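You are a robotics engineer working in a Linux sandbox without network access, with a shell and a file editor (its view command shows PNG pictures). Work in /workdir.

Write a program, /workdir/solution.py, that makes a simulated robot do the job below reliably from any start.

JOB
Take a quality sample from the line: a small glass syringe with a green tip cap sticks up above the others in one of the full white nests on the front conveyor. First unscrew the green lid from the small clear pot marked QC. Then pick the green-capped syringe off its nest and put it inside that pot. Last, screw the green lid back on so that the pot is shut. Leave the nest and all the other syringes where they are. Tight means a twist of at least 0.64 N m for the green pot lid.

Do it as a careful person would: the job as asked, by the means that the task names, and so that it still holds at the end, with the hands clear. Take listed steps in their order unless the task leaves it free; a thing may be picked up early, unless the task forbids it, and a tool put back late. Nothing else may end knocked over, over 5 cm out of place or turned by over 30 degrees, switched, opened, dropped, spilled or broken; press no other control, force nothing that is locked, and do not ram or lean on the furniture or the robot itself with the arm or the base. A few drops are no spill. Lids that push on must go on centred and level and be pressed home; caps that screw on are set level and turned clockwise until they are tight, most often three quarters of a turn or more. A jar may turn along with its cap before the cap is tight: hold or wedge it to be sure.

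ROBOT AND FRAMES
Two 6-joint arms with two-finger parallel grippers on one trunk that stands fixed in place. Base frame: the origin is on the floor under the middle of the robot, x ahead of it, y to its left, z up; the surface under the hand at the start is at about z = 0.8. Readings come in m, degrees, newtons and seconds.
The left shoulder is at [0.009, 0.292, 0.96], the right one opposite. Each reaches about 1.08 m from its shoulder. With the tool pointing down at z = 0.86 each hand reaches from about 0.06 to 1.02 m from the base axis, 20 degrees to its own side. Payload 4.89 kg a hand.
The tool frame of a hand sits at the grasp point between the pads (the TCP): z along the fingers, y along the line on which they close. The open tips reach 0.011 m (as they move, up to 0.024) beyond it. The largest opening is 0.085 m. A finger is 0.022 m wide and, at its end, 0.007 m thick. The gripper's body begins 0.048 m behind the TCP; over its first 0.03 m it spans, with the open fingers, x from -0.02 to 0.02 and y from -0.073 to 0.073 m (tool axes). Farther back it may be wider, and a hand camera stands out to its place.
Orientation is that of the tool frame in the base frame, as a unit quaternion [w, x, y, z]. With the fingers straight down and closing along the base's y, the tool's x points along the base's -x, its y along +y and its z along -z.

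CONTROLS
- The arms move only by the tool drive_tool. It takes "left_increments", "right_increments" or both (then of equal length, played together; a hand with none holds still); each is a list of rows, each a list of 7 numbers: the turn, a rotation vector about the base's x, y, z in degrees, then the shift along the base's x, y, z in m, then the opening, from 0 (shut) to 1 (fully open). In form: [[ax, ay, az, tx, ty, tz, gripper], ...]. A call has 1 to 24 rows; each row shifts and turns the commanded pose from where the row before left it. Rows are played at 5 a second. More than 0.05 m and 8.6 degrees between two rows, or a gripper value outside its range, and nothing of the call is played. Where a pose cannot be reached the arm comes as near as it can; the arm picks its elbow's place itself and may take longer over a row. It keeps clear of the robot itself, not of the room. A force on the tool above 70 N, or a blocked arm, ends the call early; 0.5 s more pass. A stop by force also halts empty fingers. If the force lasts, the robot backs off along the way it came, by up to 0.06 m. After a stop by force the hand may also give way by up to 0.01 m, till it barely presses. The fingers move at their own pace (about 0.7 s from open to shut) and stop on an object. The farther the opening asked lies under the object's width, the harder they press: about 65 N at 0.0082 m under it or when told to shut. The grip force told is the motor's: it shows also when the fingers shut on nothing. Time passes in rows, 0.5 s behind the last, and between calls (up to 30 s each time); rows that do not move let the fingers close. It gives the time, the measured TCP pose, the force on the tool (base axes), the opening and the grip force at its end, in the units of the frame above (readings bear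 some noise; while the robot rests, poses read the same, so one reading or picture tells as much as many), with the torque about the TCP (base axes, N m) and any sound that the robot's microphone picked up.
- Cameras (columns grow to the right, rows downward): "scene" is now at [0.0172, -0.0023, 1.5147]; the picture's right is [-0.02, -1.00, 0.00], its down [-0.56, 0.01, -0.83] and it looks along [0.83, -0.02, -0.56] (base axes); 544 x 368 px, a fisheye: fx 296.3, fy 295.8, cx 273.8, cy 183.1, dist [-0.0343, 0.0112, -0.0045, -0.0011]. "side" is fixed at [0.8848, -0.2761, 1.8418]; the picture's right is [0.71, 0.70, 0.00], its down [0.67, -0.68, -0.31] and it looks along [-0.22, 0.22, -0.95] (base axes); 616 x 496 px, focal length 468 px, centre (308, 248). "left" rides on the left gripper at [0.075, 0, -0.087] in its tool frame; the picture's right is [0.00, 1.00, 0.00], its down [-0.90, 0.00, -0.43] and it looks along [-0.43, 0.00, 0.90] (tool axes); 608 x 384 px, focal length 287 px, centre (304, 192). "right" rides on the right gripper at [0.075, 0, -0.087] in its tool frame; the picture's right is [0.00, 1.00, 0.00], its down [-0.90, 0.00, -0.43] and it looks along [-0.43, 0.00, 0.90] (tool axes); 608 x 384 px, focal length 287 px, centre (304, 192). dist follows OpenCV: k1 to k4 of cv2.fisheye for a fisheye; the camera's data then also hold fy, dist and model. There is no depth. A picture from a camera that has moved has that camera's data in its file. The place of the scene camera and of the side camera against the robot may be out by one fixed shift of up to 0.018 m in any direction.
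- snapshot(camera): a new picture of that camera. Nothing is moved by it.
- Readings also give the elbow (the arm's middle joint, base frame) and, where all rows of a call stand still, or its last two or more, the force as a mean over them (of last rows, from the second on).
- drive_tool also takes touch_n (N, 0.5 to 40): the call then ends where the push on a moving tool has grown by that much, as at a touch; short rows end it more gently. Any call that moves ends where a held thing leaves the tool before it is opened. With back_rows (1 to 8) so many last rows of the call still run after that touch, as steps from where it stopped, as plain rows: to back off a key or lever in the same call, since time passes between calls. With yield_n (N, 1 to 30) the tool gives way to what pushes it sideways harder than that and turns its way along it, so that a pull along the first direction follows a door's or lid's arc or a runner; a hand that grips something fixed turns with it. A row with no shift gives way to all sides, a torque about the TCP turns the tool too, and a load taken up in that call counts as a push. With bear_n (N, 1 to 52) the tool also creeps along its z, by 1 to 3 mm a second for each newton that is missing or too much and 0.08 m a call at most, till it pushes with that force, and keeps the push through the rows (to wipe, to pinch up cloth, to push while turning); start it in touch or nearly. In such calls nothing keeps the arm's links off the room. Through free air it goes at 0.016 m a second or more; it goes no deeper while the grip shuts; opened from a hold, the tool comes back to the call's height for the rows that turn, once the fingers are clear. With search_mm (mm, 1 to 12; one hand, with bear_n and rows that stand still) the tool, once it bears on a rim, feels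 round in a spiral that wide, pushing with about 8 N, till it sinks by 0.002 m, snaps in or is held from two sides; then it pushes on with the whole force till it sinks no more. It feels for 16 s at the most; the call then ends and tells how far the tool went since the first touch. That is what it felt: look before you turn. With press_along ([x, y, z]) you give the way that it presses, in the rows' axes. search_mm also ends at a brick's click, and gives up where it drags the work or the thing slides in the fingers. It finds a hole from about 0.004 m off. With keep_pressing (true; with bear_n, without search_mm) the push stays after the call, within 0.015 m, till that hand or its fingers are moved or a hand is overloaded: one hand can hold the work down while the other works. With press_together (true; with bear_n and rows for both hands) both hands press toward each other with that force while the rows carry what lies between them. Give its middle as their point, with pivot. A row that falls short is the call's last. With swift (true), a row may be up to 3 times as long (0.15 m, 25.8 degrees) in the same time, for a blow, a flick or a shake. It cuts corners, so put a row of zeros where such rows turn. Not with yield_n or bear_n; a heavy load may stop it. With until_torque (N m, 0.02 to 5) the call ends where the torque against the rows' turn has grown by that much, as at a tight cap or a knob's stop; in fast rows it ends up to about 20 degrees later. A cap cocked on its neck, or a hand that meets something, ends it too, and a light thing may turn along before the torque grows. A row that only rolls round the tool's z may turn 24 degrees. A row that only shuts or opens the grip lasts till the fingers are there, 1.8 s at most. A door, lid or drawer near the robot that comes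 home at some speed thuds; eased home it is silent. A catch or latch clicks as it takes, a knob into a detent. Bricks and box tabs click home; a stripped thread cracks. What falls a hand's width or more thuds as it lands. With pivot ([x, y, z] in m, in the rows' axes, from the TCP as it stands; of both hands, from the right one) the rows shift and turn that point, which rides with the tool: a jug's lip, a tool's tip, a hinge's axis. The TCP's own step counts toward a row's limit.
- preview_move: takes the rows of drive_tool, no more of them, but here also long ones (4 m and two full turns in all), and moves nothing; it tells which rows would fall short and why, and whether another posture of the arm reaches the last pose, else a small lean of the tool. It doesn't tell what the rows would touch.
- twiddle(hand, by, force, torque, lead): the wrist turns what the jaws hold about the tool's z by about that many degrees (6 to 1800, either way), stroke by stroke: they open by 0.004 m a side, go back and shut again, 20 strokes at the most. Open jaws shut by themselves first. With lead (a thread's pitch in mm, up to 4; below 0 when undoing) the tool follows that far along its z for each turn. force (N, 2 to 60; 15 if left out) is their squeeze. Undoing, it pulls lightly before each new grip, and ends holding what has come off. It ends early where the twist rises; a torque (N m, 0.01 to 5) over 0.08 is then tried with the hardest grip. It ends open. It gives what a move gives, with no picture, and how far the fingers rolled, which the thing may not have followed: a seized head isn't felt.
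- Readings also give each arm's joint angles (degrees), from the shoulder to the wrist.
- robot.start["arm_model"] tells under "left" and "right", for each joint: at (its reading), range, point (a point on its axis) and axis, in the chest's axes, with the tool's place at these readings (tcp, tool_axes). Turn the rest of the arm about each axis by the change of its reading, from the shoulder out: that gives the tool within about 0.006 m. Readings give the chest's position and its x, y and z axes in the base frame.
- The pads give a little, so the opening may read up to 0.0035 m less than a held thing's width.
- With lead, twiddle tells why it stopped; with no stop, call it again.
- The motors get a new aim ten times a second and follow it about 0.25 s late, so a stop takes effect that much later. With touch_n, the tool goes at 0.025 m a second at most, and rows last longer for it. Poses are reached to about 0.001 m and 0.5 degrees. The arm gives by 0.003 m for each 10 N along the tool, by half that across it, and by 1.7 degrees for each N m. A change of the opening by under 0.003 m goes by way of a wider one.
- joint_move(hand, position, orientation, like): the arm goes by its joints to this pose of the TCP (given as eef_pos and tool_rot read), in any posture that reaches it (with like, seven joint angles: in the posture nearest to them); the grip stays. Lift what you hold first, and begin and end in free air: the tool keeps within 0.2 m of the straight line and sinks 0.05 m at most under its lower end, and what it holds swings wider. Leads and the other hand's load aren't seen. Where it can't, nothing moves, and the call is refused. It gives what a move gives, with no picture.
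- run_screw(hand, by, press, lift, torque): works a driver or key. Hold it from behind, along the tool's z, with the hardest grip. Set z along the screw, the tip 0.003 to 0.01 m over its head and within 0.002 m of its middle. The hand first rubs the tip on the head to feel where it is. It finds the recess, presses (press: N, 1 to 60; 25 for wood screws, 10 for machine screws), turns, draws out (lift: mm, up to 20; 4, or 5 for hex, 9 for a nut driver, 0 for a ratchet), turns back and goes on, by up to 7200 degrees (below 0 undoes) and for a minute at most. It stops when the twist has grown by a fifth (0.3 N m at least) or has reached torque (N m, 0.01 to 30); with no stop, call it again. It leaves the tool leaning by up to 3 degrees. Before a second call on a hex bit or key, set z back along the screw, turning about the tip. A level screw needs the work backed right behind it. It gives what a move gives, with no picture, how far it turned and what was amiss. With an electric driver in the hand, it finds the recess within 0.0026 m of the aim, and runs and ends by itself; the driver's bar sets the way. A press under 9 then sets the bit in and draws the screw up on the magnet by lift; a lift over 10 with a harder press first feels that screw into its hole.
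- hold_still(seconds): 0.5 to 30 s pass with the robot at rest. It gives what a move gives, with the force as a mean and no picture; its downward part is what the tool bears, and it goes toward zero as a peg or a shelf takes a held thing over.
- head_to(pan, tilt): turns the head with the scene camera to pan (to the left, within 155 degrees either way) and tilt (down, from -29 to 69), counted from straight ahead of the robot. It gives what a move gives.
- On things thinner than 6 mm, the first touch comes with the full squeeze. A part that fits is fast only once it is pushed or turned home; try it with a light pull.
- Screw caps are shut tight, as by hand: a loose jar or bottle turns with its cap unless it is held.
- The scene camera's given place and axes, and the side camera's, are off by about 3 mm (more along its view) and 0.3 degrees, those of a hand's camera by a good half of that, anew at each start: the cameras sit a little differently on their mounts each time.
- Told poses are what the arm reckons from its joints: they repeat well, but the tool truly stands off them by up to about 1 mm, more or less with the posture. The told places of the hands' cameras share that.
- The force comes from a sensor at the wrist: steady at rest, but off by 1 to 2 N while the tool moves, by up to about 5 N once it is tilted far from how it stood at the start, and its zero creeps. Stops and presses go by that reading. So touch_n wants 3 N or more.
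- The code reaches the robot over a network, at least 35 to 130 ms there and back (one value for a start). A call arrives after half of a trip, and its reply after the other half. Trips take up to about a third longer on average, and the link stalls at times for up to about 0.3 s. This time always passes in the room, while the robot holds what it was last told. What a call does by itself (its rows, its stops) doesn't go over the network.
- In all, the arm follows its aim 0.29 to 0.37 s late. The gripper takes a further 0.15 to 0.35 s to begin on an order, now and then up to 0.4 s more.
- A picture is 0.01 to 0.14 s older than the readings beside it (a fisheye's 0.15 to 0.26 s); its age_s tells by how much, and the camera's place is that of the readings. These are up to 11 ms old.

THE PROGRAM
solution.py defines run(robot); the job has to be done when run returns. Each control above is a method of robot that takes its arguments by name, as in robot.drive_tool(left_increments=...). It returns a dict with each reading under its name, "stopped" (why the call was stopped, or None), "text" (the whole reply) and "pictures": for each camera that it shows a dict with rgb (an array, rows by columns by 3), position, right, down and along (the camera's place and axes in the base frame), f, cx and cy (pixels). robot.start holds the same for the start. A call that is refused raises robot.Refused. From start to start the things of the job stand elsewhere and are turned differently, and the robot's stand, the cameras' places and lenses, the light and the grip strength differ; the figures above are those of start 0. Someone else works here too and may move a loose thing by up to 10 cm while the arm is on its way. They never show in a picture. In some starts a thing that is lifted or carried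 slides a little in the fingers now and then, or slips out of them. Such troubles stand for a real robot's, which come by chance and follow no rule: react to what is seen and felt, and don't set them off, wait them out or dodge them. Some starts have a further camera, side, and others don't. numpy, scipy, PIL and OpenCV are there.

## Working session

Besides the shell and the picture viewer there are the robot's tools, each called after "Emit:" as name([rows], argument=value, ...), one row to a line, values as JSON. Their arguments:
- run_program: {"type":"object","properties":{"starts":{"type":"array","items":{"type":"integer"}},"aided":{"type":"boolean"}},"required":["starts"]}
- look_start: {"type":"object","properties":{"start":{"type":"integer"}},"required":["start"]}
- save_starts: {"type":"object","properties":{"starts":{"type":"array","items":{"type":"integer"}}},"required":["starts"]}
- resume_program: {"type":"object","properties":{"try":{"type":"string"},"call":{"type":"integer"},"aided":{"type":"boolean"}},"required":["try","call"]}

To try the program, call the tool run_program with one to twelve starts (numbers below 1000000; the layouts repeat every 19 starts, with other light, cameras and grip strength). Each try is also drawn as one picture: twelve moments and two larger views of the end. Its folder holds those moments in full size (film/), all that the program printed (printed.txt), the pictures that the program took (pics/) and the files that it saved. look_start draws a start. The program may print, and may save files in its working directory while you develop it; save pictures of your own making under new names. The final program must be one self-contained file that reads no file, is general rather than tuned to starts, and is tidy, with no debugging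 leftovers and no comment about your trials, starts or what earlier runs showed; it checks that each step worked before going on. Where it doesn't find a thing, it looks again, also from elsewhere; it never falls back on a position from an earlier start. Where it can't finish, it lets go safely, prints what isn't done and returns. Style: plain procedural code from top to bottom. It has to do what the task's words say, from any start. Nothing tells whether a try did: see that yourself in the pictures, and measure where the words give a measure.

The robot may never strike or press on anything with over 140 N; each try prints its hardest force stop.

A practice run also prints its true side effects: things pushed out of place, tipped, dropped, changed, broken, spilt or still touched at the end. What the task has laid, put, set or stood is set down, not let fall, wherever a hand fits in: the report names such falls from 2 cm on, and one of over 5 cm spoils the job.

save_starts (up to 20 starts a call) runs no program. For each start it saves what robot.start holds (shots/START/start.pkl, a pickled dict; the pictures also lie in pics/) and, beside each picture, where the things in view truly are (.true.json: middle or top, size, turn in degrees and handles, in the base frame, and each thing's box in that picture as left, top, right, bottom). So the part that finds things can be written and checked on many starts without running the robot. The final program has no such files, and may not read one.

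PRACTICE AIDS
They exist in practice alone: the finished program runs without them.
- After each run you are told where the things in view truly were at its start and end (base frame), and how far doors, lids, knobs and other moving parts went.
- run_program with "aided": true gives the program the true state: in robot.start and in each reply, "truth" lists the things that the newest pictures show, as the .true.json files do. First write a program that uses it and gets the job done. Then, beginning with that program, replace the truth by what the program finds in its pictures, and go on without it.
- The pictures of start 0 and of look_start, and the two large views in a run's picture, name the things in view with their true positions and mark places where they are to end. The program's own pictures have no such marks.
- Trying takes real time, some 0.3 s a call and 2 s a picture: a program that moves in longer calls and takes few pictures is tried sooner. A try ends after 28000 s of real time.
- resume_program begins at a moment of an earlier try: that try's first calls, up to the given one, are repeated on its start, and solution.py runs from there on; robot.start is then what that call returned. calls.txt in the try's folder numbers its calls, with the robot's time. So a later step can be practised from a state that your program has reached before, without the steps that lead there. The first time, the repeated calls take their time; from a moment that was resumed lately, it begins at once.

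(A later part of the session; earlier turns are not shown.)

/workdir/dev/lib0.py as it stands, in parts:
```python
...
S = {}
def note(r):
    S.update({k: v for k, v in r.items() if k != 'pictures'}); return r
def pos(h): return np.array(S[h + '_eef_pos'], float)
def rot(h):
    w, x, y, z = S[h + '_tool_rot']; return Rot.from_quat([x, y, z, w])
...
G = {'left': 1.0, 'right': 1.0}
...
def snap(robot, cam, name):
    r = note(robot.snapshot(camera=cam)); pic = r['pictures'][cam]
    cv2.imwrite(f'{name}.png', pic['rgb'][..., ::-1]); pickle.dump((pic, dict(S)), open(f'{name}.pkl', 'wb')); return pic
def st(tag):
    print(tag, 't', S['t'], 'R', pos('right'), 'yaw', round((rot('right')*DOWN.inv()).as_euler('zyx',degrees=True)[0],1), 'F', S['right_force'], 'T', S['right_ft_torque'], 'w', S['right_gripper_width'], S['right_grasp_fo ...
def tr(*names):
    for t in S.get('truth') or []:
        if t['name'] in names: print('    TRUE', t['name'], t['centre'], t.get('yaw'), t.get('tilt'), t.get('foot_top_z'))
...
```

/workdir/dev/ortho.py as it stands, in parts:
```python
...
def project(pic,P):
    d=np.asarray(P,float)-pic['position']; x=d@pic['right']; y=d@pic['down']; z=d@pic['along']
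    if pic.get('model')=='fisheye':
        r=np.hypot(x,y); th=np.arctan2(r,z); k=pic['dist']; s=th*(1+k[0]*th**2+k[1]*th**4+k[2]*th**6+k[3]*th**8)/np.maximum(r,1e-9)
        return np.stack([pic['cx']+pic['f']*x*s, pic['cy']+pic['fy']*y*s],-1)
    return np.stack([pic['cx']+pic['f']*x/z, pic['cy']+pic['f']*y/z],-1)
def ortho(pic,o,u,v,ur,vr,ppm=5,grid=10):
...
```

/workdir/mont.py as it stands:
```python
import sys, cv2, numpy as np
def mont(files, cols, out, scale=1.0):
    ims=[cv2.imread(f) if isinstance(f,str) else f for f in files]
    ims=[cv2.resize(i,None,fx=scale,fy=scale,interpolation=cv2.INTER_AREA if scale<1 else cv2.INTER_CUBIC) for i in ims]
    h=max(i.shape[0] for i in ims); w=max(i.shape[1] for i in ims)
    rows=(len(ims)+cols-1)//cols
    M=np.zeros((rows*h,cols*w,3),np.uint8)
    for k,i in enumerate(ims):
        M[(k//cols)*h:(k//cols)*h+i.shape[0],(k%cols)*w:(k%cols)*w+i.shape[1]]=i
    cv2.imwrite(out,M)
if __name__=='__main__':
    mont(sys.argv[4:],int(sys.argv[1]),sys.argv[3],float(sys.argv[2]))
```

```bash
cd /workdir; r=$(ls -d runs/* | tail -1); cat $r/printed.txt | sed 's/| L.*\(\[[^[]*\]\)$/\1/';  python3 mont.py 3 1 v/a.png $r/j{0,1,1r,4}.png $r/te.png $r/tz.png
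```

```text
rel t 124.2 R [ 0.5898 -0.0439  0.9065] yaw 123.9 F [0.0, 0.0, 0.5] T [-0.01, 0.13, 0.03] w 0.0216 0.2 []
    TRUE green capped syringe [0.589, -0.043, 0.835] 12.0 23 [0.802, 0.869]
    TRUE green capped syringe [0.589, -0.043, 0.835] 12.0 23 [0.802, 0.869]
lid t 132.1 R [ 0.5604 -0.2048  0.8246] yaw 124.1 F [0.0, 0.7, -0.2] T [-0.11, 0.01, 0.0] w 0.05 64.2 []
    TRUE green pot lid [0.59, -0.045, 0.904] -91.0 0 [0.896, 0.911]
seat t 140.7 R [ 0.5901 -0.0446  0.8991] yaw 168.9 F [0.3, 0.4, -0.3] T [-0.04, 0.05, 0.01] w 0.05 64.4 ['stopped in row 23 (right hand): the force on the tool change']
    TRUE green pot lid [0.59, -0.045, 0.882] -91.0 0 [0.874, 0.89]
turn0.0 t 144.4 R [ 0.5898 -0.0448  0.8989] yaw 139.0 F [0.0, -0.4, -0.3] T [-0.01, 0.22, 0.04] w 0.05 63.7 []
turn0.1 t 148.1 R [ 0.5899 -0.0451  0.8986] yaw 109.0 F [-2.6, 0.5, -0.4] T [-0.01, 0.2, 0.02] w 0.05 63.9 []
turn0.2 t 151.8 R [ 0.5896 -0.0451  0.898 ] yaw 78.7 F [-3.6, 0.2, -1.3] T [-0.02, 0.13, 0.02] w 0.05 63.7 []
    TRUE quality sample pot [0.59, -0.045, 0.842] -91.0 0 [0.8, 0.883]
    TRUE green pot lid [0.59, -0.045, 0.881] 179.0 0 [0.874, 0.889]
back t 155.3 R [ 0.5907 -0.0449  0.8992] yaw 169.1 F [-0.2, 0.0, -0.4] T [-0.02, -0.03, 0.02] w 0.0648 0.1 []
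turn1.0 t 160.8 R [ 0.5904 -0.0454  0.8991] yaw 139.1 F [-0.2, -0.6, 0.1] T [0.0, -0.01, 0.06] w 0.0508 63.4 []
turn1.1 t 164.7 R [ 0.5903 -0.0452  0.8987] yaw 109.0 F [-3.3, -2.8, 1.0] T [-0.06, 0.12, 0.05] w 0.0508 63.7 []
turn1.2 t 168.4 R [ 0.5898 -0.0451  0.8986] yaw 78.8 F [-3.7, -3.7, -0.4] T [0.03, 0.1, 0.06] w 0.0508 63.3 []
    TRUE quality sample pot [0.59, -0.044, 0.842] -91.0 0 [0.8, 0.883]
    TRUE green pot lid [0.59, -0.044, 0.88] 88.0 0 [0.873, 0.888]
back t 172.3 R [ 0.5905 -0.0444  0.899 ] yaw 169.2 F [-0.2, 0.4, -0.1] T [-0.06, -0.04, 0.02] w 0.0651 0.1 []
turn2.0 t 177.8 R [ 0.59   -0.045   0.8986] yaw 138.9 F [0.2, 0.6, 0.2] T [-0.1, 0.01, 0.05] w 0.05 62.7 []
turn2.1 t 181.8 R [ 0.59   -0.0452  0.8984] yaw 109.0 F [-1.9, -1.4, 0.0] T [0.03, 0.13, 0.01] w 0.05 63.0 []
turn2.2 t 183.6 R [ 0.5901 -0.0451  0.8982] yaw 100.9 F [-0.8, -0.5, 0.1] T [-0.06, 0.02, -0.01] w 0.05 62.4 ['stopped in row 5 (right hand): the torque grew by the amount']
stopped in row 5 (right hand): the torque grew by the amount asked; the commanded pose is now the measured one
    TRUE quality sample pot [0.59, -0.044, 0.842] -91.0 0 [0.8, 0.883]
    TRUE green pot lid [0.59, -0.044, 0.879] 20.0 0 [0.872, 0.887]
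tight t 185.2 R [ 0.5899 -0.0452  0.8981] yaw 100.4 F [-0.4, -0.4, -0.2] T [0.04, -0.03, 0.21] w 0.05 62.4 []
tight t 186.7 R [ 0.5899 -0.0452  0.8981] yaw 100.0 F [-0.3, -0.3, 0.5] T [0.0, -0.02, 0.36] w 0.05 62.5 []
tight t 188.2 R [ 0.5898 -0.0452  0.8981] yaw 98.9 F [-0.4, -0.2, 0.0] T [-0.01, -0.04, 0.43] w 0.05 62.9 []
tight t 189.7 R [ 0.5898 -0.0452  0.8981] yaw 98.0 F [0.2, 0.1, -0.1] T [-0.06, 0.03, 0.47] w 0.05 62.3 []
tight t 191.1 R [ 0.5897 -0.0452  0.8981] yaw 97.1 F [-0.2, -0.4, -0.3] T [0.01, 0.0, 0.51] w 0.05 62.5 []
tight t 192.6 R [ 0.5897 -0.0452  0.8981] yaw 96.0 F [0.0, -0.3, -0.2] T [-0.01, 0.02, 0.57] w 0.05 62.8 []
tight t 194.1 R [ 0.5896 -0.0452  0.8981] yaw 95.4 F [0.1, -0.7, -0.1] T [0.02, 0.04, 0.59] w 0.05 62.7 []
tight t 195.6 R [ 0.5896 -0.0452  0.8981] yaw 94.5 F [-0.3, -0.1, -0.3] T [-0.07, -0.03, 0.62] w 0.05 62.8 []
    TRUE quality sample pot [0.59, -0.044, 0.842] -92.0 0 [0.8, 0.883]
    TRUE green pot lid [0.59, -0.044, 0.879] 14.0 0 [0.872, 0.887]
```

View /workdir/v/a.png

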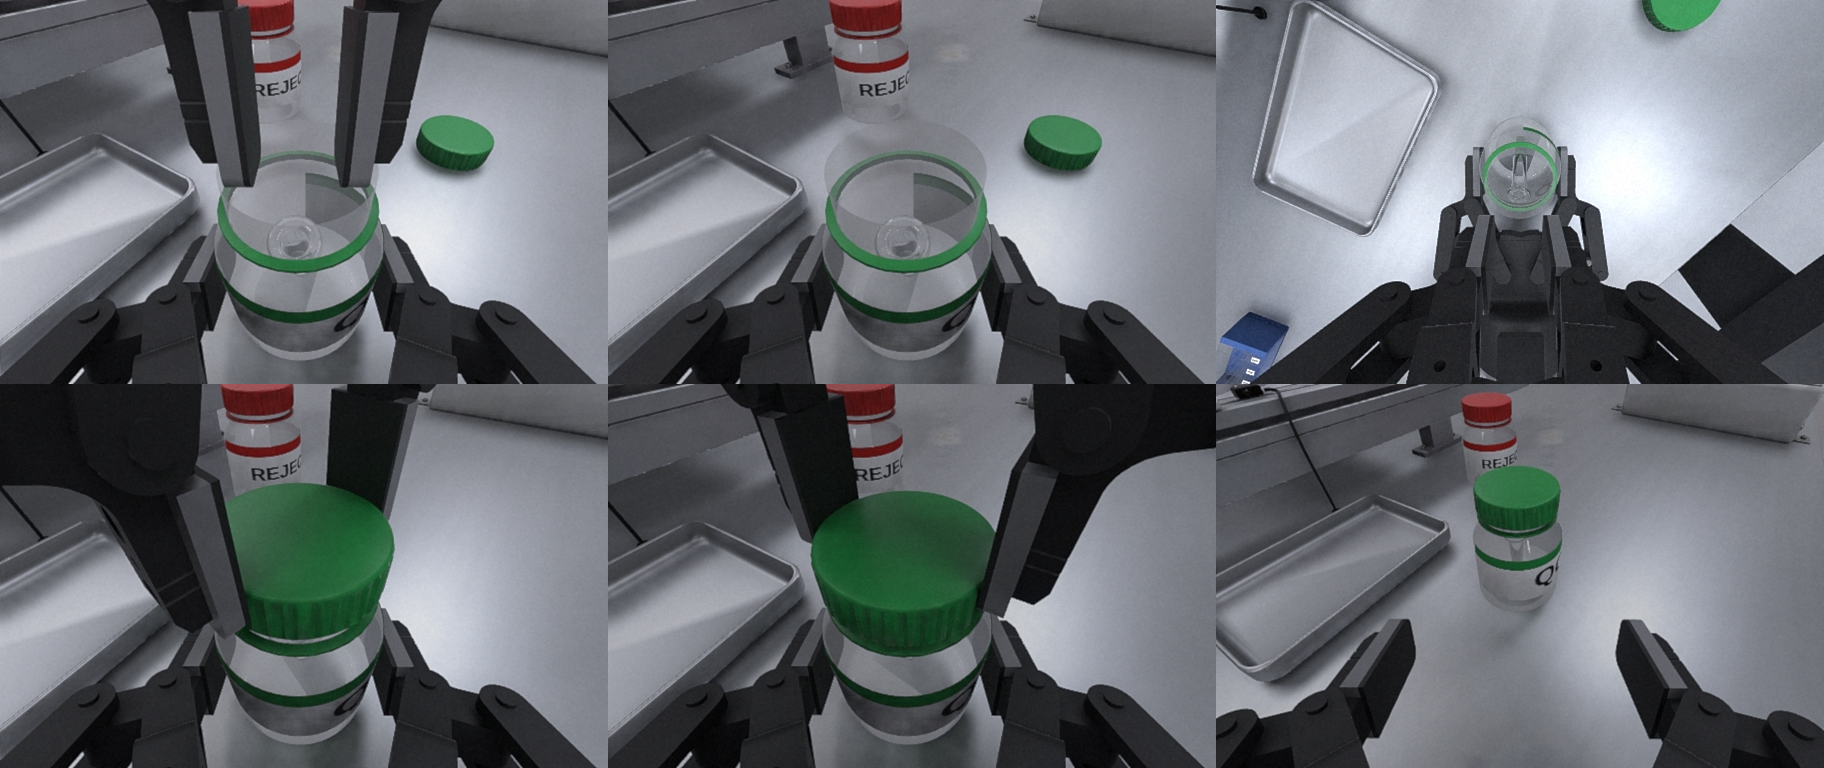

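```bash
cd /workdir; cat > dev/e6.py <<'E'
def run(robot):
    note(robot.start); G['left']=0; G['right']=0
    for i in range(16):
        note(robot.drive_tool(right_increments=[[0,0,-1,0,0,0,0]]*2+[[0]*7]*3)); st('tight')
        if i%3==2: snap(robot,'left',f'te'); tr('green pot lid','quality sample pot')
        if S['right_ft_torque'][2]>2.2: break
E
cat dev/lib0.py dev/e6.py > solution.py; tail -8 runs/006_start0/calls.txt
```

```text
137 194.1 s drive_tool
138 195.6 s drive_tool
139 195.7 s snapshot
140 197.6 s drive_tool
141 198.8 s drive_tool
142 200.7 s drive_tool
143 202.1 s drive_tool
144 202.2 s snapshot
```

Emit:
resume_program(try="006_start0", call=139, aided=true)

```text
start 0: the program ran to its end; ended at 223 s after 21 calls; force stops 0; side effects: qc pot is still touched; qc pot/cap is still touched; picture: runs/007_start0/film.png
truly, at the start (base frame, m): quality sample pot middle [0.59, -0.044, 0.841], turned -90.0 degrees; green capped syringe middle [0.926, -0.085, 0.948], turned -90.0 degrees; front right syringe nest middle [0.976, -0.085, 0.906], turned -90.0 degrees; red emergency stop button middle [0.557, -0.545, 0.907], slid to 0.0 (shut 0.0, open 0.007); red pot lid middle [0.715, -0.174, 0.879], turned -90.0 degrees; row lifter switch middle [0.462, -0.545, 0.888], turned to 45.0 degrees (shut -45.0, open 45.0); reject pot middle [0.715, -0.174, 0.841], turned -90.0 degrees; blue reset button middle [0.555, -0.635, 0.885], slid to -0.0 (shut 0.0, open 0.004); green pot lid middle [0.59, -0.044, 0.879], turned -90.0 degrees; nest stops switch middle [0.462, -0.635, 0.888], turned to -45.0 degrees (shut -45.0, open 45.0); syringe middle [0.893, -0.163, 0.884], turned -90.0 degrees; syringe middle [0.883, -0.145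, 0.884], turned -90.0 degrees; syringe middle [0.913, -0.163, 0.884], turned -90.0 degrees; syringe middle [0.903, -0.145, 0.884], turned -90.0 degrees; syringe middle [0.893, -0.128, 0.884], turned -90.0 degrees; syringe middle [0.883, -0.111, 0.884], turned -90.0 degrees
truly, at the end (base frame, m): quality sample pot middle [0.589, -0.044, 0.842], turned -104.0 degrees; green capped syringe middle [0.589, -0.043, 0.836], turned -2.0 degrees; front right syringe nest middle [0.976, -0.085, 0.906], turned -90.0 degrees; green pot lid middle [0.589, -0.044, 0.88], turned -16.0 degrees; steel tray middle [0.722, 0.026, 0.809], turned -88.0 degrees; red pot lid middle [0.715, -0.174, 0.879], turned -90.0 degrees; reject pot middle [0.715, -0.174, 0.841], turned -90.0 degrees; syringe middle [0.883, -0.042, 0.884], turned -90.0 degrees; syringe middle [0.883, -0.077, 0.884], turned -90.0 degrees; syringe middle [0.883, -0.008, 0.884], turned -90.0 degrees; syringe middle [0.883, -0.111, 0.884], turned -90.0 degrees; syringe middle [0.893, -0.059, 0.884], turned -90.0 degrees; syringe middle [0.893, -0.025, 0.884], turned -90.0 degrees; syringe middle [0.893, -0.094, 0.884], turned -90.0 degrees; syringe middle [0.883, -0.145, 0.884], turned -90.0 degrees; syringe middle [0.903, -0.042, 0.884], turned -90.0 degrees
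truly, parts that move: red emergency stop button slides from 0 (shut) to 7 (open) mm: 0 at the start, 0 to 0 on the way, 0 at the end; row lifter switch turns from -45 (shut) to 45 (open) degrees: 45 at the start, 45 to 45 on the way, 45 at the end; blue reset button slides from 0 (shut) to 4 (open) mm: -0 at the start, -0 to -0 on the way, -0 at the end; nest stops switch turns from -45 (shut) to 45 (open) degrees: -45 at the start, -45 to -45 on the way, -45 at the end
 [-0.3, -0.7, -3.4] [-0.34, -0.22, -0.92] 0.0591 62.5 []
    TRUE quality sample pot [0.589, -0.045, 0.842] -93.0 0 [0.8, 0.884]
    TRUE green pot lid [0.589, -0.045, 0.88] 3.0 0 [0.872, 0.887]
tight t 207.7 R [ 0.5891 -0.0449  0.8988] yaw 81.1 F [-1.0, -1.0, -0.4] T [0.03, 0.06, 1.19] w 0.05 62.1 | L [ 0.5856 -0.0383  0.8361] [0.5, -0.6, -3.7] [-0.38, -0.21, -1.0] 0.0591 62.4 []
tight t 209.4 R [ 0.5892 -0.0449  0.8988] yaw 79.2 F [-1.6, -0.9, 0.0] T [-0.02, 0.05, 1.19] w 0.05 62.4 | L [ 0.5857 -0.0383  0.8361] [0.4, -0.4, -3.7] [-0.4, -0.22, -0.94] 0.0591 63.6 []
tight t 211.1 R [ 0.5892 -0.0449  0.8987] yaw 77.3 F [-2.0, -0.8, -0.4] T [-0.04, 0.0, 1.17] w 0.05 62.6 | L [ 0.5857 -0.0383  0.8361] [0.3, -0.6, -3.3] [-0.34, -0.19, -0.92] 0.0591 63.1 []
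    TRUE quality sample pot [0.59, -0.045, 0.842] -93.0 0 [0.8, 0.884]
    TRUE green pot lid [0.59, -0.045, 0.88] -3.0 0 [0.872, 0.887]
tight t 212.9 R [ 0.5891 -0.0448  0.8987] yaw 75.0 F [-1.7, -0.9, -0.1] T [-0.04, 0.02, 1.31] w 0.05 61.5 | L [ 0.5857 -0.0383  0.8361] [0.8, -0.5, -3.6] [-0.39, -0.2, -1.09] 0.0591 63.0 []
tight t 214.6 R [ 0.589  -0.0448  0.8987] yaw 73.4 F [-2.7, -0.6, 0.0] T [-0.01, 0.1, 1.53] w 0.05 62.0 | L [ 0.5859 -0.0385  0.836 ] [1.3, -1.1, -3.6] [-0.31, -0.23, -1.29] 0.0591 62.5 []
tight t 216.2 R [ 0.5889 -0.0444  0.8988] yaw 71.4 F [-3.8, 0.8, 0.5] T [0.05, 0.18, 1.41] w 0.05 62.5 | L [ 0.5863 -0.0388  0.8361] [2.8, -1.8, -3.0] [-0.27, -0.19, -1.22] 0.0589 60.5 []
    TRUE quality sample pot [0.589, -0.044, 0.842] -97.0 0 [0.8, 0.884]
    TRUE green pot lid [0.589, -0.044, 0.88] -8.0 0 [0.872, 0.887]
tight t 218.0 R [ 0.5887 -0.0444  0.8988] yaw 68.9 F [-3.6, 1.5, 0.6] T [0.18, 0.22, 1.09] w 0.05 62.1 | L [ 0.5865 -0.0391  0.836 ] [2.7, -2.9, -3.3] [-0.31, -0.27, -0.95] 0.0583 56.7 []
tight t 219.7 R [ 0.5886 -0.0445  0.8988] yaw 67.3 F [-3.0, 0.6, 0.4] T [0.23, 0.24, 1.29] w 0.05 62.3 | L [ 0.5861 -0.0389  0.8361] [1.9, -2.6, -3.4] [-0.4, -0.35, -1.07] 0.0581 56.3 []
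tight t 221.4 R [ 0.5889 -0.0446  0.8988] yaw 65.5 F [-2.8, -0.7, 0.0] T [0.19, 0.33, 1.45] w 0.05 62.3 | L [ 0.5861 -0.0385  0.8361] [2.2, -1.6, -3.2] [-0.4, -0.37, -1.21] 0.0581 55.1 []
    TRUE quality sample pot [0.589, -0.044, 0.842] -103.0 0 [0.8, 0.884]
    TRUE green pot lid [0.59, -0.045, 0.879] -14.0 0 [0.872, 0.887]
tight t 223.2 R [ 0.5886 -0.0444  0.8989] yaw 64.2 F [-3.8, -0.9, 0.2] T [-0.01, 0.25, 1.93] w 0.05 62.1 | L [ 0.5859 -0.0383  0.8363] [2.3, -0.7, -3.6] [-0.36, -0.33, -1.61] 0.0575 54.7 []
```

```bash
cd /workdir; r=$(ls -d runs/* | tail -1); cat $r/printed.txt | sed 's/| L.*\(\[[^[]*\]\)$/\1/' | head -14
```

```text
tight t 197.3 R [ 0.5891 -0.045   0.8988] yaw 92.3 F [0.2, 0.0, 0.6] T [-0.06, -0.01, 0.7] w 0.05 62.5 []
tight t 199.0 R [ 0.5893 -0.045   0.8988] yaw 90.2 F [-0.4, -1.4, -0.1] T [0.09, 0.11, 0.8] w 0.05 62.4 []
tight t 200.7 R [ 0.5891 -0.045   0.8988] yaw 88.5 F [-0.4, -0.5, -0.5] T [0.0, -0.01, 0.86] w 0.05 62.5 []
    TRUE quality sample pot [0.589, -0.045, 0.842] -93.0 0 [0.8, 0.884]
    TRUE green pot lid [0.59, -0.045, 0.88] 8.0 0 [0.872, 0.887]
tight t 202.6 R [ 0.5892 -0.0449  0.8988] yaw 86.6 F [-1.5, -0.5, -0.1] T [-0.04, -0.02, 0.94] w 0.05 62.0 []
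tight t 204.3 R [ 0.5895 -0.0449  0.8988] yaw 84.7 F [-1.6, -0.8, 0.0] T [0.0, 0.11, 1.02] w 0.05 61.9 []
tight t 206.0 R [ 0.589  -0.045   0.8987] yaw 83.0 F [-0.8, -1.1, 0.1] T [0.08, -0.03, 1.14] w 0.05 61.9 []
    TRUE quality sample pot [0.589, -0.045, 0.842] -93.0 0 [0.8, 0.884]
    TRUE green pot lid [0.589, -0.045, 0.88] 3.0 0 [0.872, 0.887]
tight t 207.7 R [ 0.5891 -0.0449  0.8988] yaw 81.1 F [-1.0, -1.0, -0.4] T [0.03, 0.06, 1.19] w 0.05 62.1 []
tight t 209.4 R [ 0.5892 -0.0449  0.8988] yaw 79.2 F [-1.6, -0.9, 0.0] T [-0.02, 0.05, 1.19] w 0.05 62.4 []
tight t 211.1 R [ 0.5892 -0.0449  0.8987] yaw 77.3 F [-2.0, -0.8, -0.4] T [-0.04, 0.0, 1.17] w 0.05 62.6 []
    TRUE quality sample pot [0.59, -0.045, 0.842] -93.0 0 [0.8, 0.884]
```

Emit:
save_starts(starts=[100,101,102,103,104,105,106,107,108,109,110,111,112,113,114,115,116,117,118,119])

```text
shots/100: start.pkl, pics/000_scene.true.json, pics/000_right.true.json, pics/000_left.true.json, pics/000_side.true.json
shots/101: start.pkl, pics/000_scene.true.json, pics/000_right.true.json, pics/000_left.true.json, pics/000_side.true.json
shots/102: start.pkl, pics/000_scene.true.json, pics/000_right.true.json, pics/000_left.true.json, pics/000_side.true.json
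shots/103: start.pkl, pics/000_scene.true.json, pics/000_right.true.json, pics/000_left.true.json, pics/000_side.true.json
shots/104: start.pkl, pics/000_scene.true.json, pics/000_right.true.json, pics/000_left.true.json, pics/000_side.true.json
shots/105: start.pkl, pics/000_scene.true.json, pics/000_right.true.json, pics/000_left.true.json, pics/000_side.true.json
shots/106: start.pkl, pics/000_scene.true.json, pics/000_right.true.json, pics/000_left.true.json, pics/000_side.true.json
shots/107: start.pkl, pics/000_scene.true.json, pics/000_right.true.json, pics/000_left.true.json, pics/000_side.true.json
shots/108: start.pkl, pics/000_scene.true.json, pics/000_right.true.json, pics/000_left.true.json, pics/000_side.true.json
shots/109: start.pkl, pics/000_scene.true.json, pics/000_right.true.json, pics/000_left.true.json, pics/000_side.true.json
shots/110: start.pkl, pics/000_scene.true.json, pics/000_right.true.json, pics/000_left.true.json, pics/000_side.true.json
shots/111: start.pkl, pics/000_scene.true.json, pics/000_right.true.json, pics/000_left.true.json, pics/000_side.true.json
shots/112: start.pkl, pics/000_scene.true.json, pics/000_right.true.json, pics/000_left.true.json, pics/000_side.true.json
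shots/113: start.pkl, pics/000_scene.true.json, pics/000_right.true.json, pics/000_left.true.json, pics/000_side.true.json
shots/114: start.pkl, pics/000_scene.true.json, pics/000_right.true.json, pics/000_left.true.json, pics/000_side.true.json
shots/115: start.pkl, pics/000_scene.true.json, pics/000_right.true.json, pics/000_left.true.json, pics/000_side.true.json
shots/116: start.pkl, pics/000_scene.true.json, pics/000_right.true.json, pics/000_left.true.json, pics/000_side.true.json
shots/117: start.pkl, pics/000_scene.true.json, pics/000_right.true.json, pics/000_left.true.json, pics/000_side.true.json
shots/118: start.pkl, pics/000_scene.true.json, pics/000_right.true.json, pics/000_left.true.json, pics/000_side.true.json
shots/119: start.pkl, pics/000_scene.true.json, pics/000_right.true.json, pics/000_left.true.json, pics/000_side.true.json
```

```bash
cd /workdir; cat > dev/c1.py <<'E'
exec(open('dev/ortho.py').read())
import glob, json
for i in list(range(19))+list(range(100,120)):
    s=pickle.load(open(f'shots/{i}/start.pkl','rb')); S.update(s)
    T={t['name']:t for f in glob.glob(f'shots/{i}/pics/*.true.json') for t in json.load(open(f))['things']}
    p=s['pictures']['right']; R=rot('right').inv(); sc=s['pictures']['scene']
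    uv=project(sc,np.array(T['quality sample pot']['centre'])+[0,0,.045]).astype(int)
    print(i,len(s['pictures']),R.apply(p['position']-pos('right')),R.apply(p['along']).round(2),p['f'],p['rgb'].shape[:2],p.get('dist'),'|',sc['position'].round(2),sc['f'],sc['rgb'].shape[:2],sc.get('model'),T['quality sample pot']['centre'],T.get('green capped syringe',{}).get('centre'),sc['rgb'][min(uv[1],sc['rgb'].shape[0]-1),uv[0]],np.median(p['rgb'].reshape(-1,3),0))
E
python3 dev/c1.py
```

```text
0 4 [ 0.0759 -0.0003 -0.0876] [-0.43  0.    0.9 ] 287.1 (384, 608) None | [ 0.02 -0.    1.51] 296.3 (368, 544) fisheye [0.59, -0.044, 0.841] [0.926, -0.085, 0.948] [ 85 169 114] [182. 186. 198.]
1 4 [ 0.0757 -0.0009 -0.0878] [-0.43  0.    0.9 ] 287.1 (384, 608) None | [0.   0.03 1.5 ] 296.3 (368, 544) fisheye [0.54, 0.103, 0.841] [0.876, -0.085, 0.948] [105 184 119] [156. 155. 161.]
2 4 [ 0.0756  0.0007 -0.0875] [-0.43 -0.    0.9 ] 287.1 (384, 608) None | [-0.02 -0.04  1.47] 296.3 (368, 544) fisheye [0.59, 0.004, 0.841] [0.926, -0.085, 0.948] [ 58 116  70] [166. 167. 170.]
3 4 [ 0.0744 -0.0001 -0.0875] [-0.43 -0.    0.9 ] 287.1 (384, 608) None | [ 0.02 -0.    1.54] 296.3 (368, 544) fisheye [0.59, -0.109, 0.841] [0.926, -0.085, 0.948] [ 76 159  90] [165. 162. 158.]
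4 4 [ 0.0752  0.0005 -0.0874] [-0.43  0.    0.9 ] 287.1 (384, 608) None | [-0.02 -0.02  1.47] 296.3 (368, 544) fisheye [0.54, -0.035, 0.841] [0.876, -0.085, 0.948] [ 89 172 108] [161. 157. 155.]
5 4 [ 0.0743  0.     -0.0874] [-0.43 -0.    0.9 ] 287.1 (384, 608) None | [ 0.   -0.    1.49] 296.3 (368, 544) fisheye [0.59, -0.062, 0.841] [0.926, -0.035, 0.948] [ 64 132  76] [133. 135. 132.]
6 4 [ 0.0746  0.0003 -0.0874] [-0.43  0.    0.9 ] 287.1 (384, 608) None | [0.02 0.   1.51] 296.3 (368, 544) fisheye [0.498, 0.05, 0.841] [0.976, -0.085, 0.948] [ 87 162  96] [182. 189. 188.]
7 4 [ 0.0756  0.0001 -0.0878] [-0.43 -0.    0.9 ] 287.1 (384, 608) None | [ 0.02 -0.03  1.54] 296.3 (368, 544) fisheye [0.54, 0.035, 0.841] [0.876, -0.035, 0.948] [ 94 160 111] [124. 130. 139.]
8 4 [ 0.0759 -0.0005 -0.0878] [-0.43  0.    0.9 ] 287.1 (384, 608) None | [0.02 0.02 1.53] 296.3 (368, 544) fisheye [0.54, 0.071, 0.841] [0.876, -0.135, 0.948] [ 88 163 106] [168. 171. 170.]
9 4 [ 0.0747  0.0006 -0.0875] [-0.43  0.    0.9 ] 287.1 (384, 608) None | [ 0.02 -0.01  1.53] 296.3 (368, 544) fisheye [0.59, 0.034, 0.841] [0.926, -0.035, 0.948] [ 84 146  91] [178. 172. 163.]
10 4 [ 0.0753  0.0006 -0.0874] [-0.43 -0.    0.9 ] 287.1 (384, 608) None | [0.01 0.03 1.51] 296.3 (368, 544) fisheye [0.485, 0.0, 0.841] [0.976, -0.135, 0.948] [ 80 171 106] [163. 165. 173.]
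11 4 [ 0.0742 -0.0004 -0.0876] [-0.43  0.    0.9 ] 287.1 (384, 608) None | [-0.02  0.03  1.47] 296.3 (368, 544) fisheye [0.54, 0.084, 0.841] [0.876, -0.085, 0.948] [ 82 140  89] [162. 165. 169.]
12 4 [ 0.075   0.0007 -0.0877] [-0.43 -0.    0.9 ] 287.1 (384, 608) None | [-0.01 -0.01  1.48] 296.3 (368, 544) fisheye [0.59, 0.08, 0.841] [0.926, -0.085, 0.948] [105 185 123] [147. 144. 141.]
13 4 [ 0.0756 -0.0002 -0.0875] [-0.43 -0.    0.9 ] 287.1 (384, 608) None | [0.01 0.03 1.51] 296.3 (368, 544) fisheye [0.64, 0.015, 0.841] [0.976, -0.085, 0.948] [ 98 169 111] [164. 158. 156.]
14 4 [ 0.0743  0.0007 -0.0879] [-0.43 -0.    0.9 ] 287.1 (384, 608) None | [-0.02 -0.03  1.47] 296.3 (368, 544) fisheye [0.444, 0.05, 0.841] [0.926, -0.085, 0.948] [ 69 138  83] [176. 177. 177.]
15 4 [ 0.0756 -0.0004 -0.0874] [-0.43  0.    0.9 ] 287.1 (384, 608) None | [-0.01 -0.03  1.48] 296.3 (368, 544) fisheye [0.54, -0.104, 0.841] [0.876, -0.085, 0.948] [ 75 152  91] [147. 146. 146.]
16 4 [ 0.0745 -0.0003 -0.0876] [-0.43 -0.    0.9 ] 287.1 (384, 608) None | [-0.02 -0.03  1.47] 296.3 (368, 544) fisheye [0.431, 0.0, 0.841] [0.926, -0.135, 0.948] [ 90 172 102] [171. 173. 173.]
17 4 [ 0.0743  0.0006 -0.0874] [-0.43 -0.    0.9 ] 287.1 (384, 608) None | [0.01 0.02 1.5 ] 296.3 (368, 544) fisheye [0.59, -0.123, 0.841] [0.926, -0.085, 0.948] [ 70 160  94] [163. 163. 163.]
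18 4 [ 0.0746 -0.0002 -0.0873] [-0.43  0.    0.9 ] 287.1 (384, 608) None | [ 0.02 -0.04  1.53] 296.3 (368, 544) fisheye [0.459, 0.05, 0.841] [0.926, -0.085, 0.948] [ 83 158  89] [176. 182. 179.]
100 4 [ 0.0746  0.0009 -0.0876] [-0.43  0.    0.9 ] 287.1 (384, 608) None | [0.02 0.   1.54] 296.3 (368, 544) fisheye [0.59, -0.062, 0.841] [0.926, -0.035, 0.948] [ 70 155  91] [181. 183. 185.]
101 4 [ 0.0758  0.0006 -0.0875] [-0.43 -0.    0.9 ] 287.1 (384, 608) None | [-0.01 -0.04  1.48] 296.3 (368, 544) fisheye [0.498, 0.05, 0.841] [0.976, -0.085, 0.948] [ 87 175 115] [174. 177. 180.]
102 4 [ 0.075   0.0005 -0.0879] [-0.43  0.    0.9 ] 287.1 (384, 608) None | [-0.    0.05  1.5 ] 296.3 (368, 544) fisheye [0.54, 0.035, 0.841] [0.876, -0.035, 0.948] [ 85 155  97] [165. 160. 159.]
103 4 [ 0.075   0.0007 -0.0874] [-0.43 -0.    0.9 ] 287.1 (384, 608) None | [0.02 0.01 1.54] 296.3 (368, 544) fisheye [0.54, 0.071, 0.841] [0.876, -0.135, 0.948] [ 70 129  79] [160. 160. 160.]
104 4 [ 0.0748 -0.0007 -0.0877] [-0.43 -0.    0.9 ] 287.1 (384, 608) None | [0.01 0.04 1.51] 296.3 (368, 544) fisheye [0.59, 0.034, 0.841] [0.926, -0.035, 0.948] [ 73 151  84] [145. 143. 140.]
105 4 [ 0.0749 -0.0009 -0.0878] [-0.43  0.    0.9 ] 287.1 (384, 608) None | [-0.01 -0.04  1.49] 296.3 (368, 544) fisheye [0.485, 0.0, 0.841] [0.976, -0.135, 0.948] [ 95 166 105] [184. 188. 196.]
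106 4 [ 0.0749  0.0005 -0.0875] [-0.43 -0.    0.9 ] 287.1 (384, 608) None | [ 0.01 -0.03  1.51] 296.3 (368, 544) fisheye [0.54, 0.084, 0.841] [0.876, -0.085, 0.948] [ 91 159  99] [163. 158. 154.]
107 4 [ 0.0744  0.0001 -0.0876] [-0.43  0.    0.9 ] 287.1 (384, 608) None | [ 0.   -0.05  1.51] 296.3 (368, 544) fisheye [0.59, 0.08, 0.841] [0.926, -0.085, 0.948] [ 92 162  93] [171. 164. 152.]
108 4 [ 0.0756 -0.0008 -0.0873] [-0.43  0.    0.9 ] 287.1 (384, 608) None | [ 0.01 -0.04  1.51] 296.3 (368, 544) fisheye [0.64, 0.015, 0.841] [0.976, -0.085, 0.948] [102 174 108] [177. 170. 161.]
109 4 [ 0.0755  0.0003 -0.0875] [-0.43  0.    0.9 ] 287.1 (384, 608) None | [ 0.01 -0.    1.5 ] 296.3 (368, 544) fisheye [0.444, 0.05, 0.841] [0.926, -0.085, 0.948] [ 67 142  85] [162. 168. 173.]
110 4 [ 0.0756 -0.     -0.0875] [-0.43  0.    0.9 ] 287.1 (384, 608) None | [ 0.02 -0.01  1.51] 296.3 (368, 544) fisheye [0.54, -0.104, 0.841] [0.876, -0.085, 0.948] [ 85 164 104] [163. 168. 176.]
111 4 [ 0.0743  0.0001 -0.0876] [-0.43 -0.    0.9 ] 287.1 (384, 608) None | [ 0.01 -0.02  1.5 ] 296.3 (368, 544) fisheye [0.431, 0.0, 0.841] [0.926, -0.135, 0.948] [ 75 162  90] [185. 181. 175.]
112 4 [ 0.0746  0.001  -0.0875] [-0.43  0.    0.9 ] 287.1 (384, 608) None | [0.02 0.03 1.52] 296.3 (368, 544) fisheye [0.59, -0.123, 0.841] [0.926, -0.085, 0.948] [ 62 164 106] [185. 189. 190.]
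113 4 [ 0.0744 -0.0004 -0.0876] [-0.43  0.    0.9 ] 287.1 (384, 608) None | [0.01 0.02 1.51] 296.3 (368, 544) fisheye [0.459, 0.05, 0.841] [0.926, -0.085, 0.948] [ 79 161 103] [158. 158. 161.]
114 4 [ 0.0755  0.0003 -0.0873] [-0.43  0.    0.9 ] 287.1 (384, 608) None | [-0.01 -0.01  1.48] 296.3 (368, 544) fisheye [0.59, -0.044, 0.841] [0.926, -0.085, 0.948] [ 79 157  95] [183. 183. 175.]
115 4 [ 0.0749 -0.0006 -0.0874] [-0.43 -0.    0.9 ] 287.1 (384, 608) None | [0.   0.02 1.49] 296.3 (368, 544) fisheye [0.54, 0.103, 0.841] [0.876, -0.085, 0.948] [122 225 146] [157. 158. 160.]
116 4 [ 0.0745  0.0003 -0.0874] [-0.43 -0.    0.9 ] 287.1 (384, 608) None | [ 0.02 -0.04  1.54] 296.3 (368, 544) fisheye [0.59, 0.004, 0.841] [0.926, -0.085, 0.948] [ 81 147  98] [159. 158. 162.]
117 4 [ 0.0754  0.0009 -0.0872] [-0.43 -0.    0.9 ] 287.1 (384, 608) None | [-0.01 -0.03  1.48] 296.3 (368, 544) fisheye [0.59, -0.109, 0.841] [0.926, -0.085, 0.948] [ 78 166  95] [164. 167. 166.]
118 4 [ 0.075  -0.0008 -0.0875] [-0.43  0.    0.9 ] 287.1 (384, 608) None | [0.01 0.02 1.5 ] 296.3 (368, 544) fisheye [0.54, -0.035, 0.841] [0.876, -0.085, 0.948] [ 82 160  94] [229. 230. 227.]
119 4 [ 0.0748 -0.0002 -0.0877] [-0.43 -0.    0.9 ] 287.1 (384, 608) None | [ 0.02 -0.04  1.54] 296.3 (368, 544) fisheye [0.59, -0.062, 0.841] [0.926, -0.035, 0.948] [ 84 152 100] [179. 183. 188.]
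```

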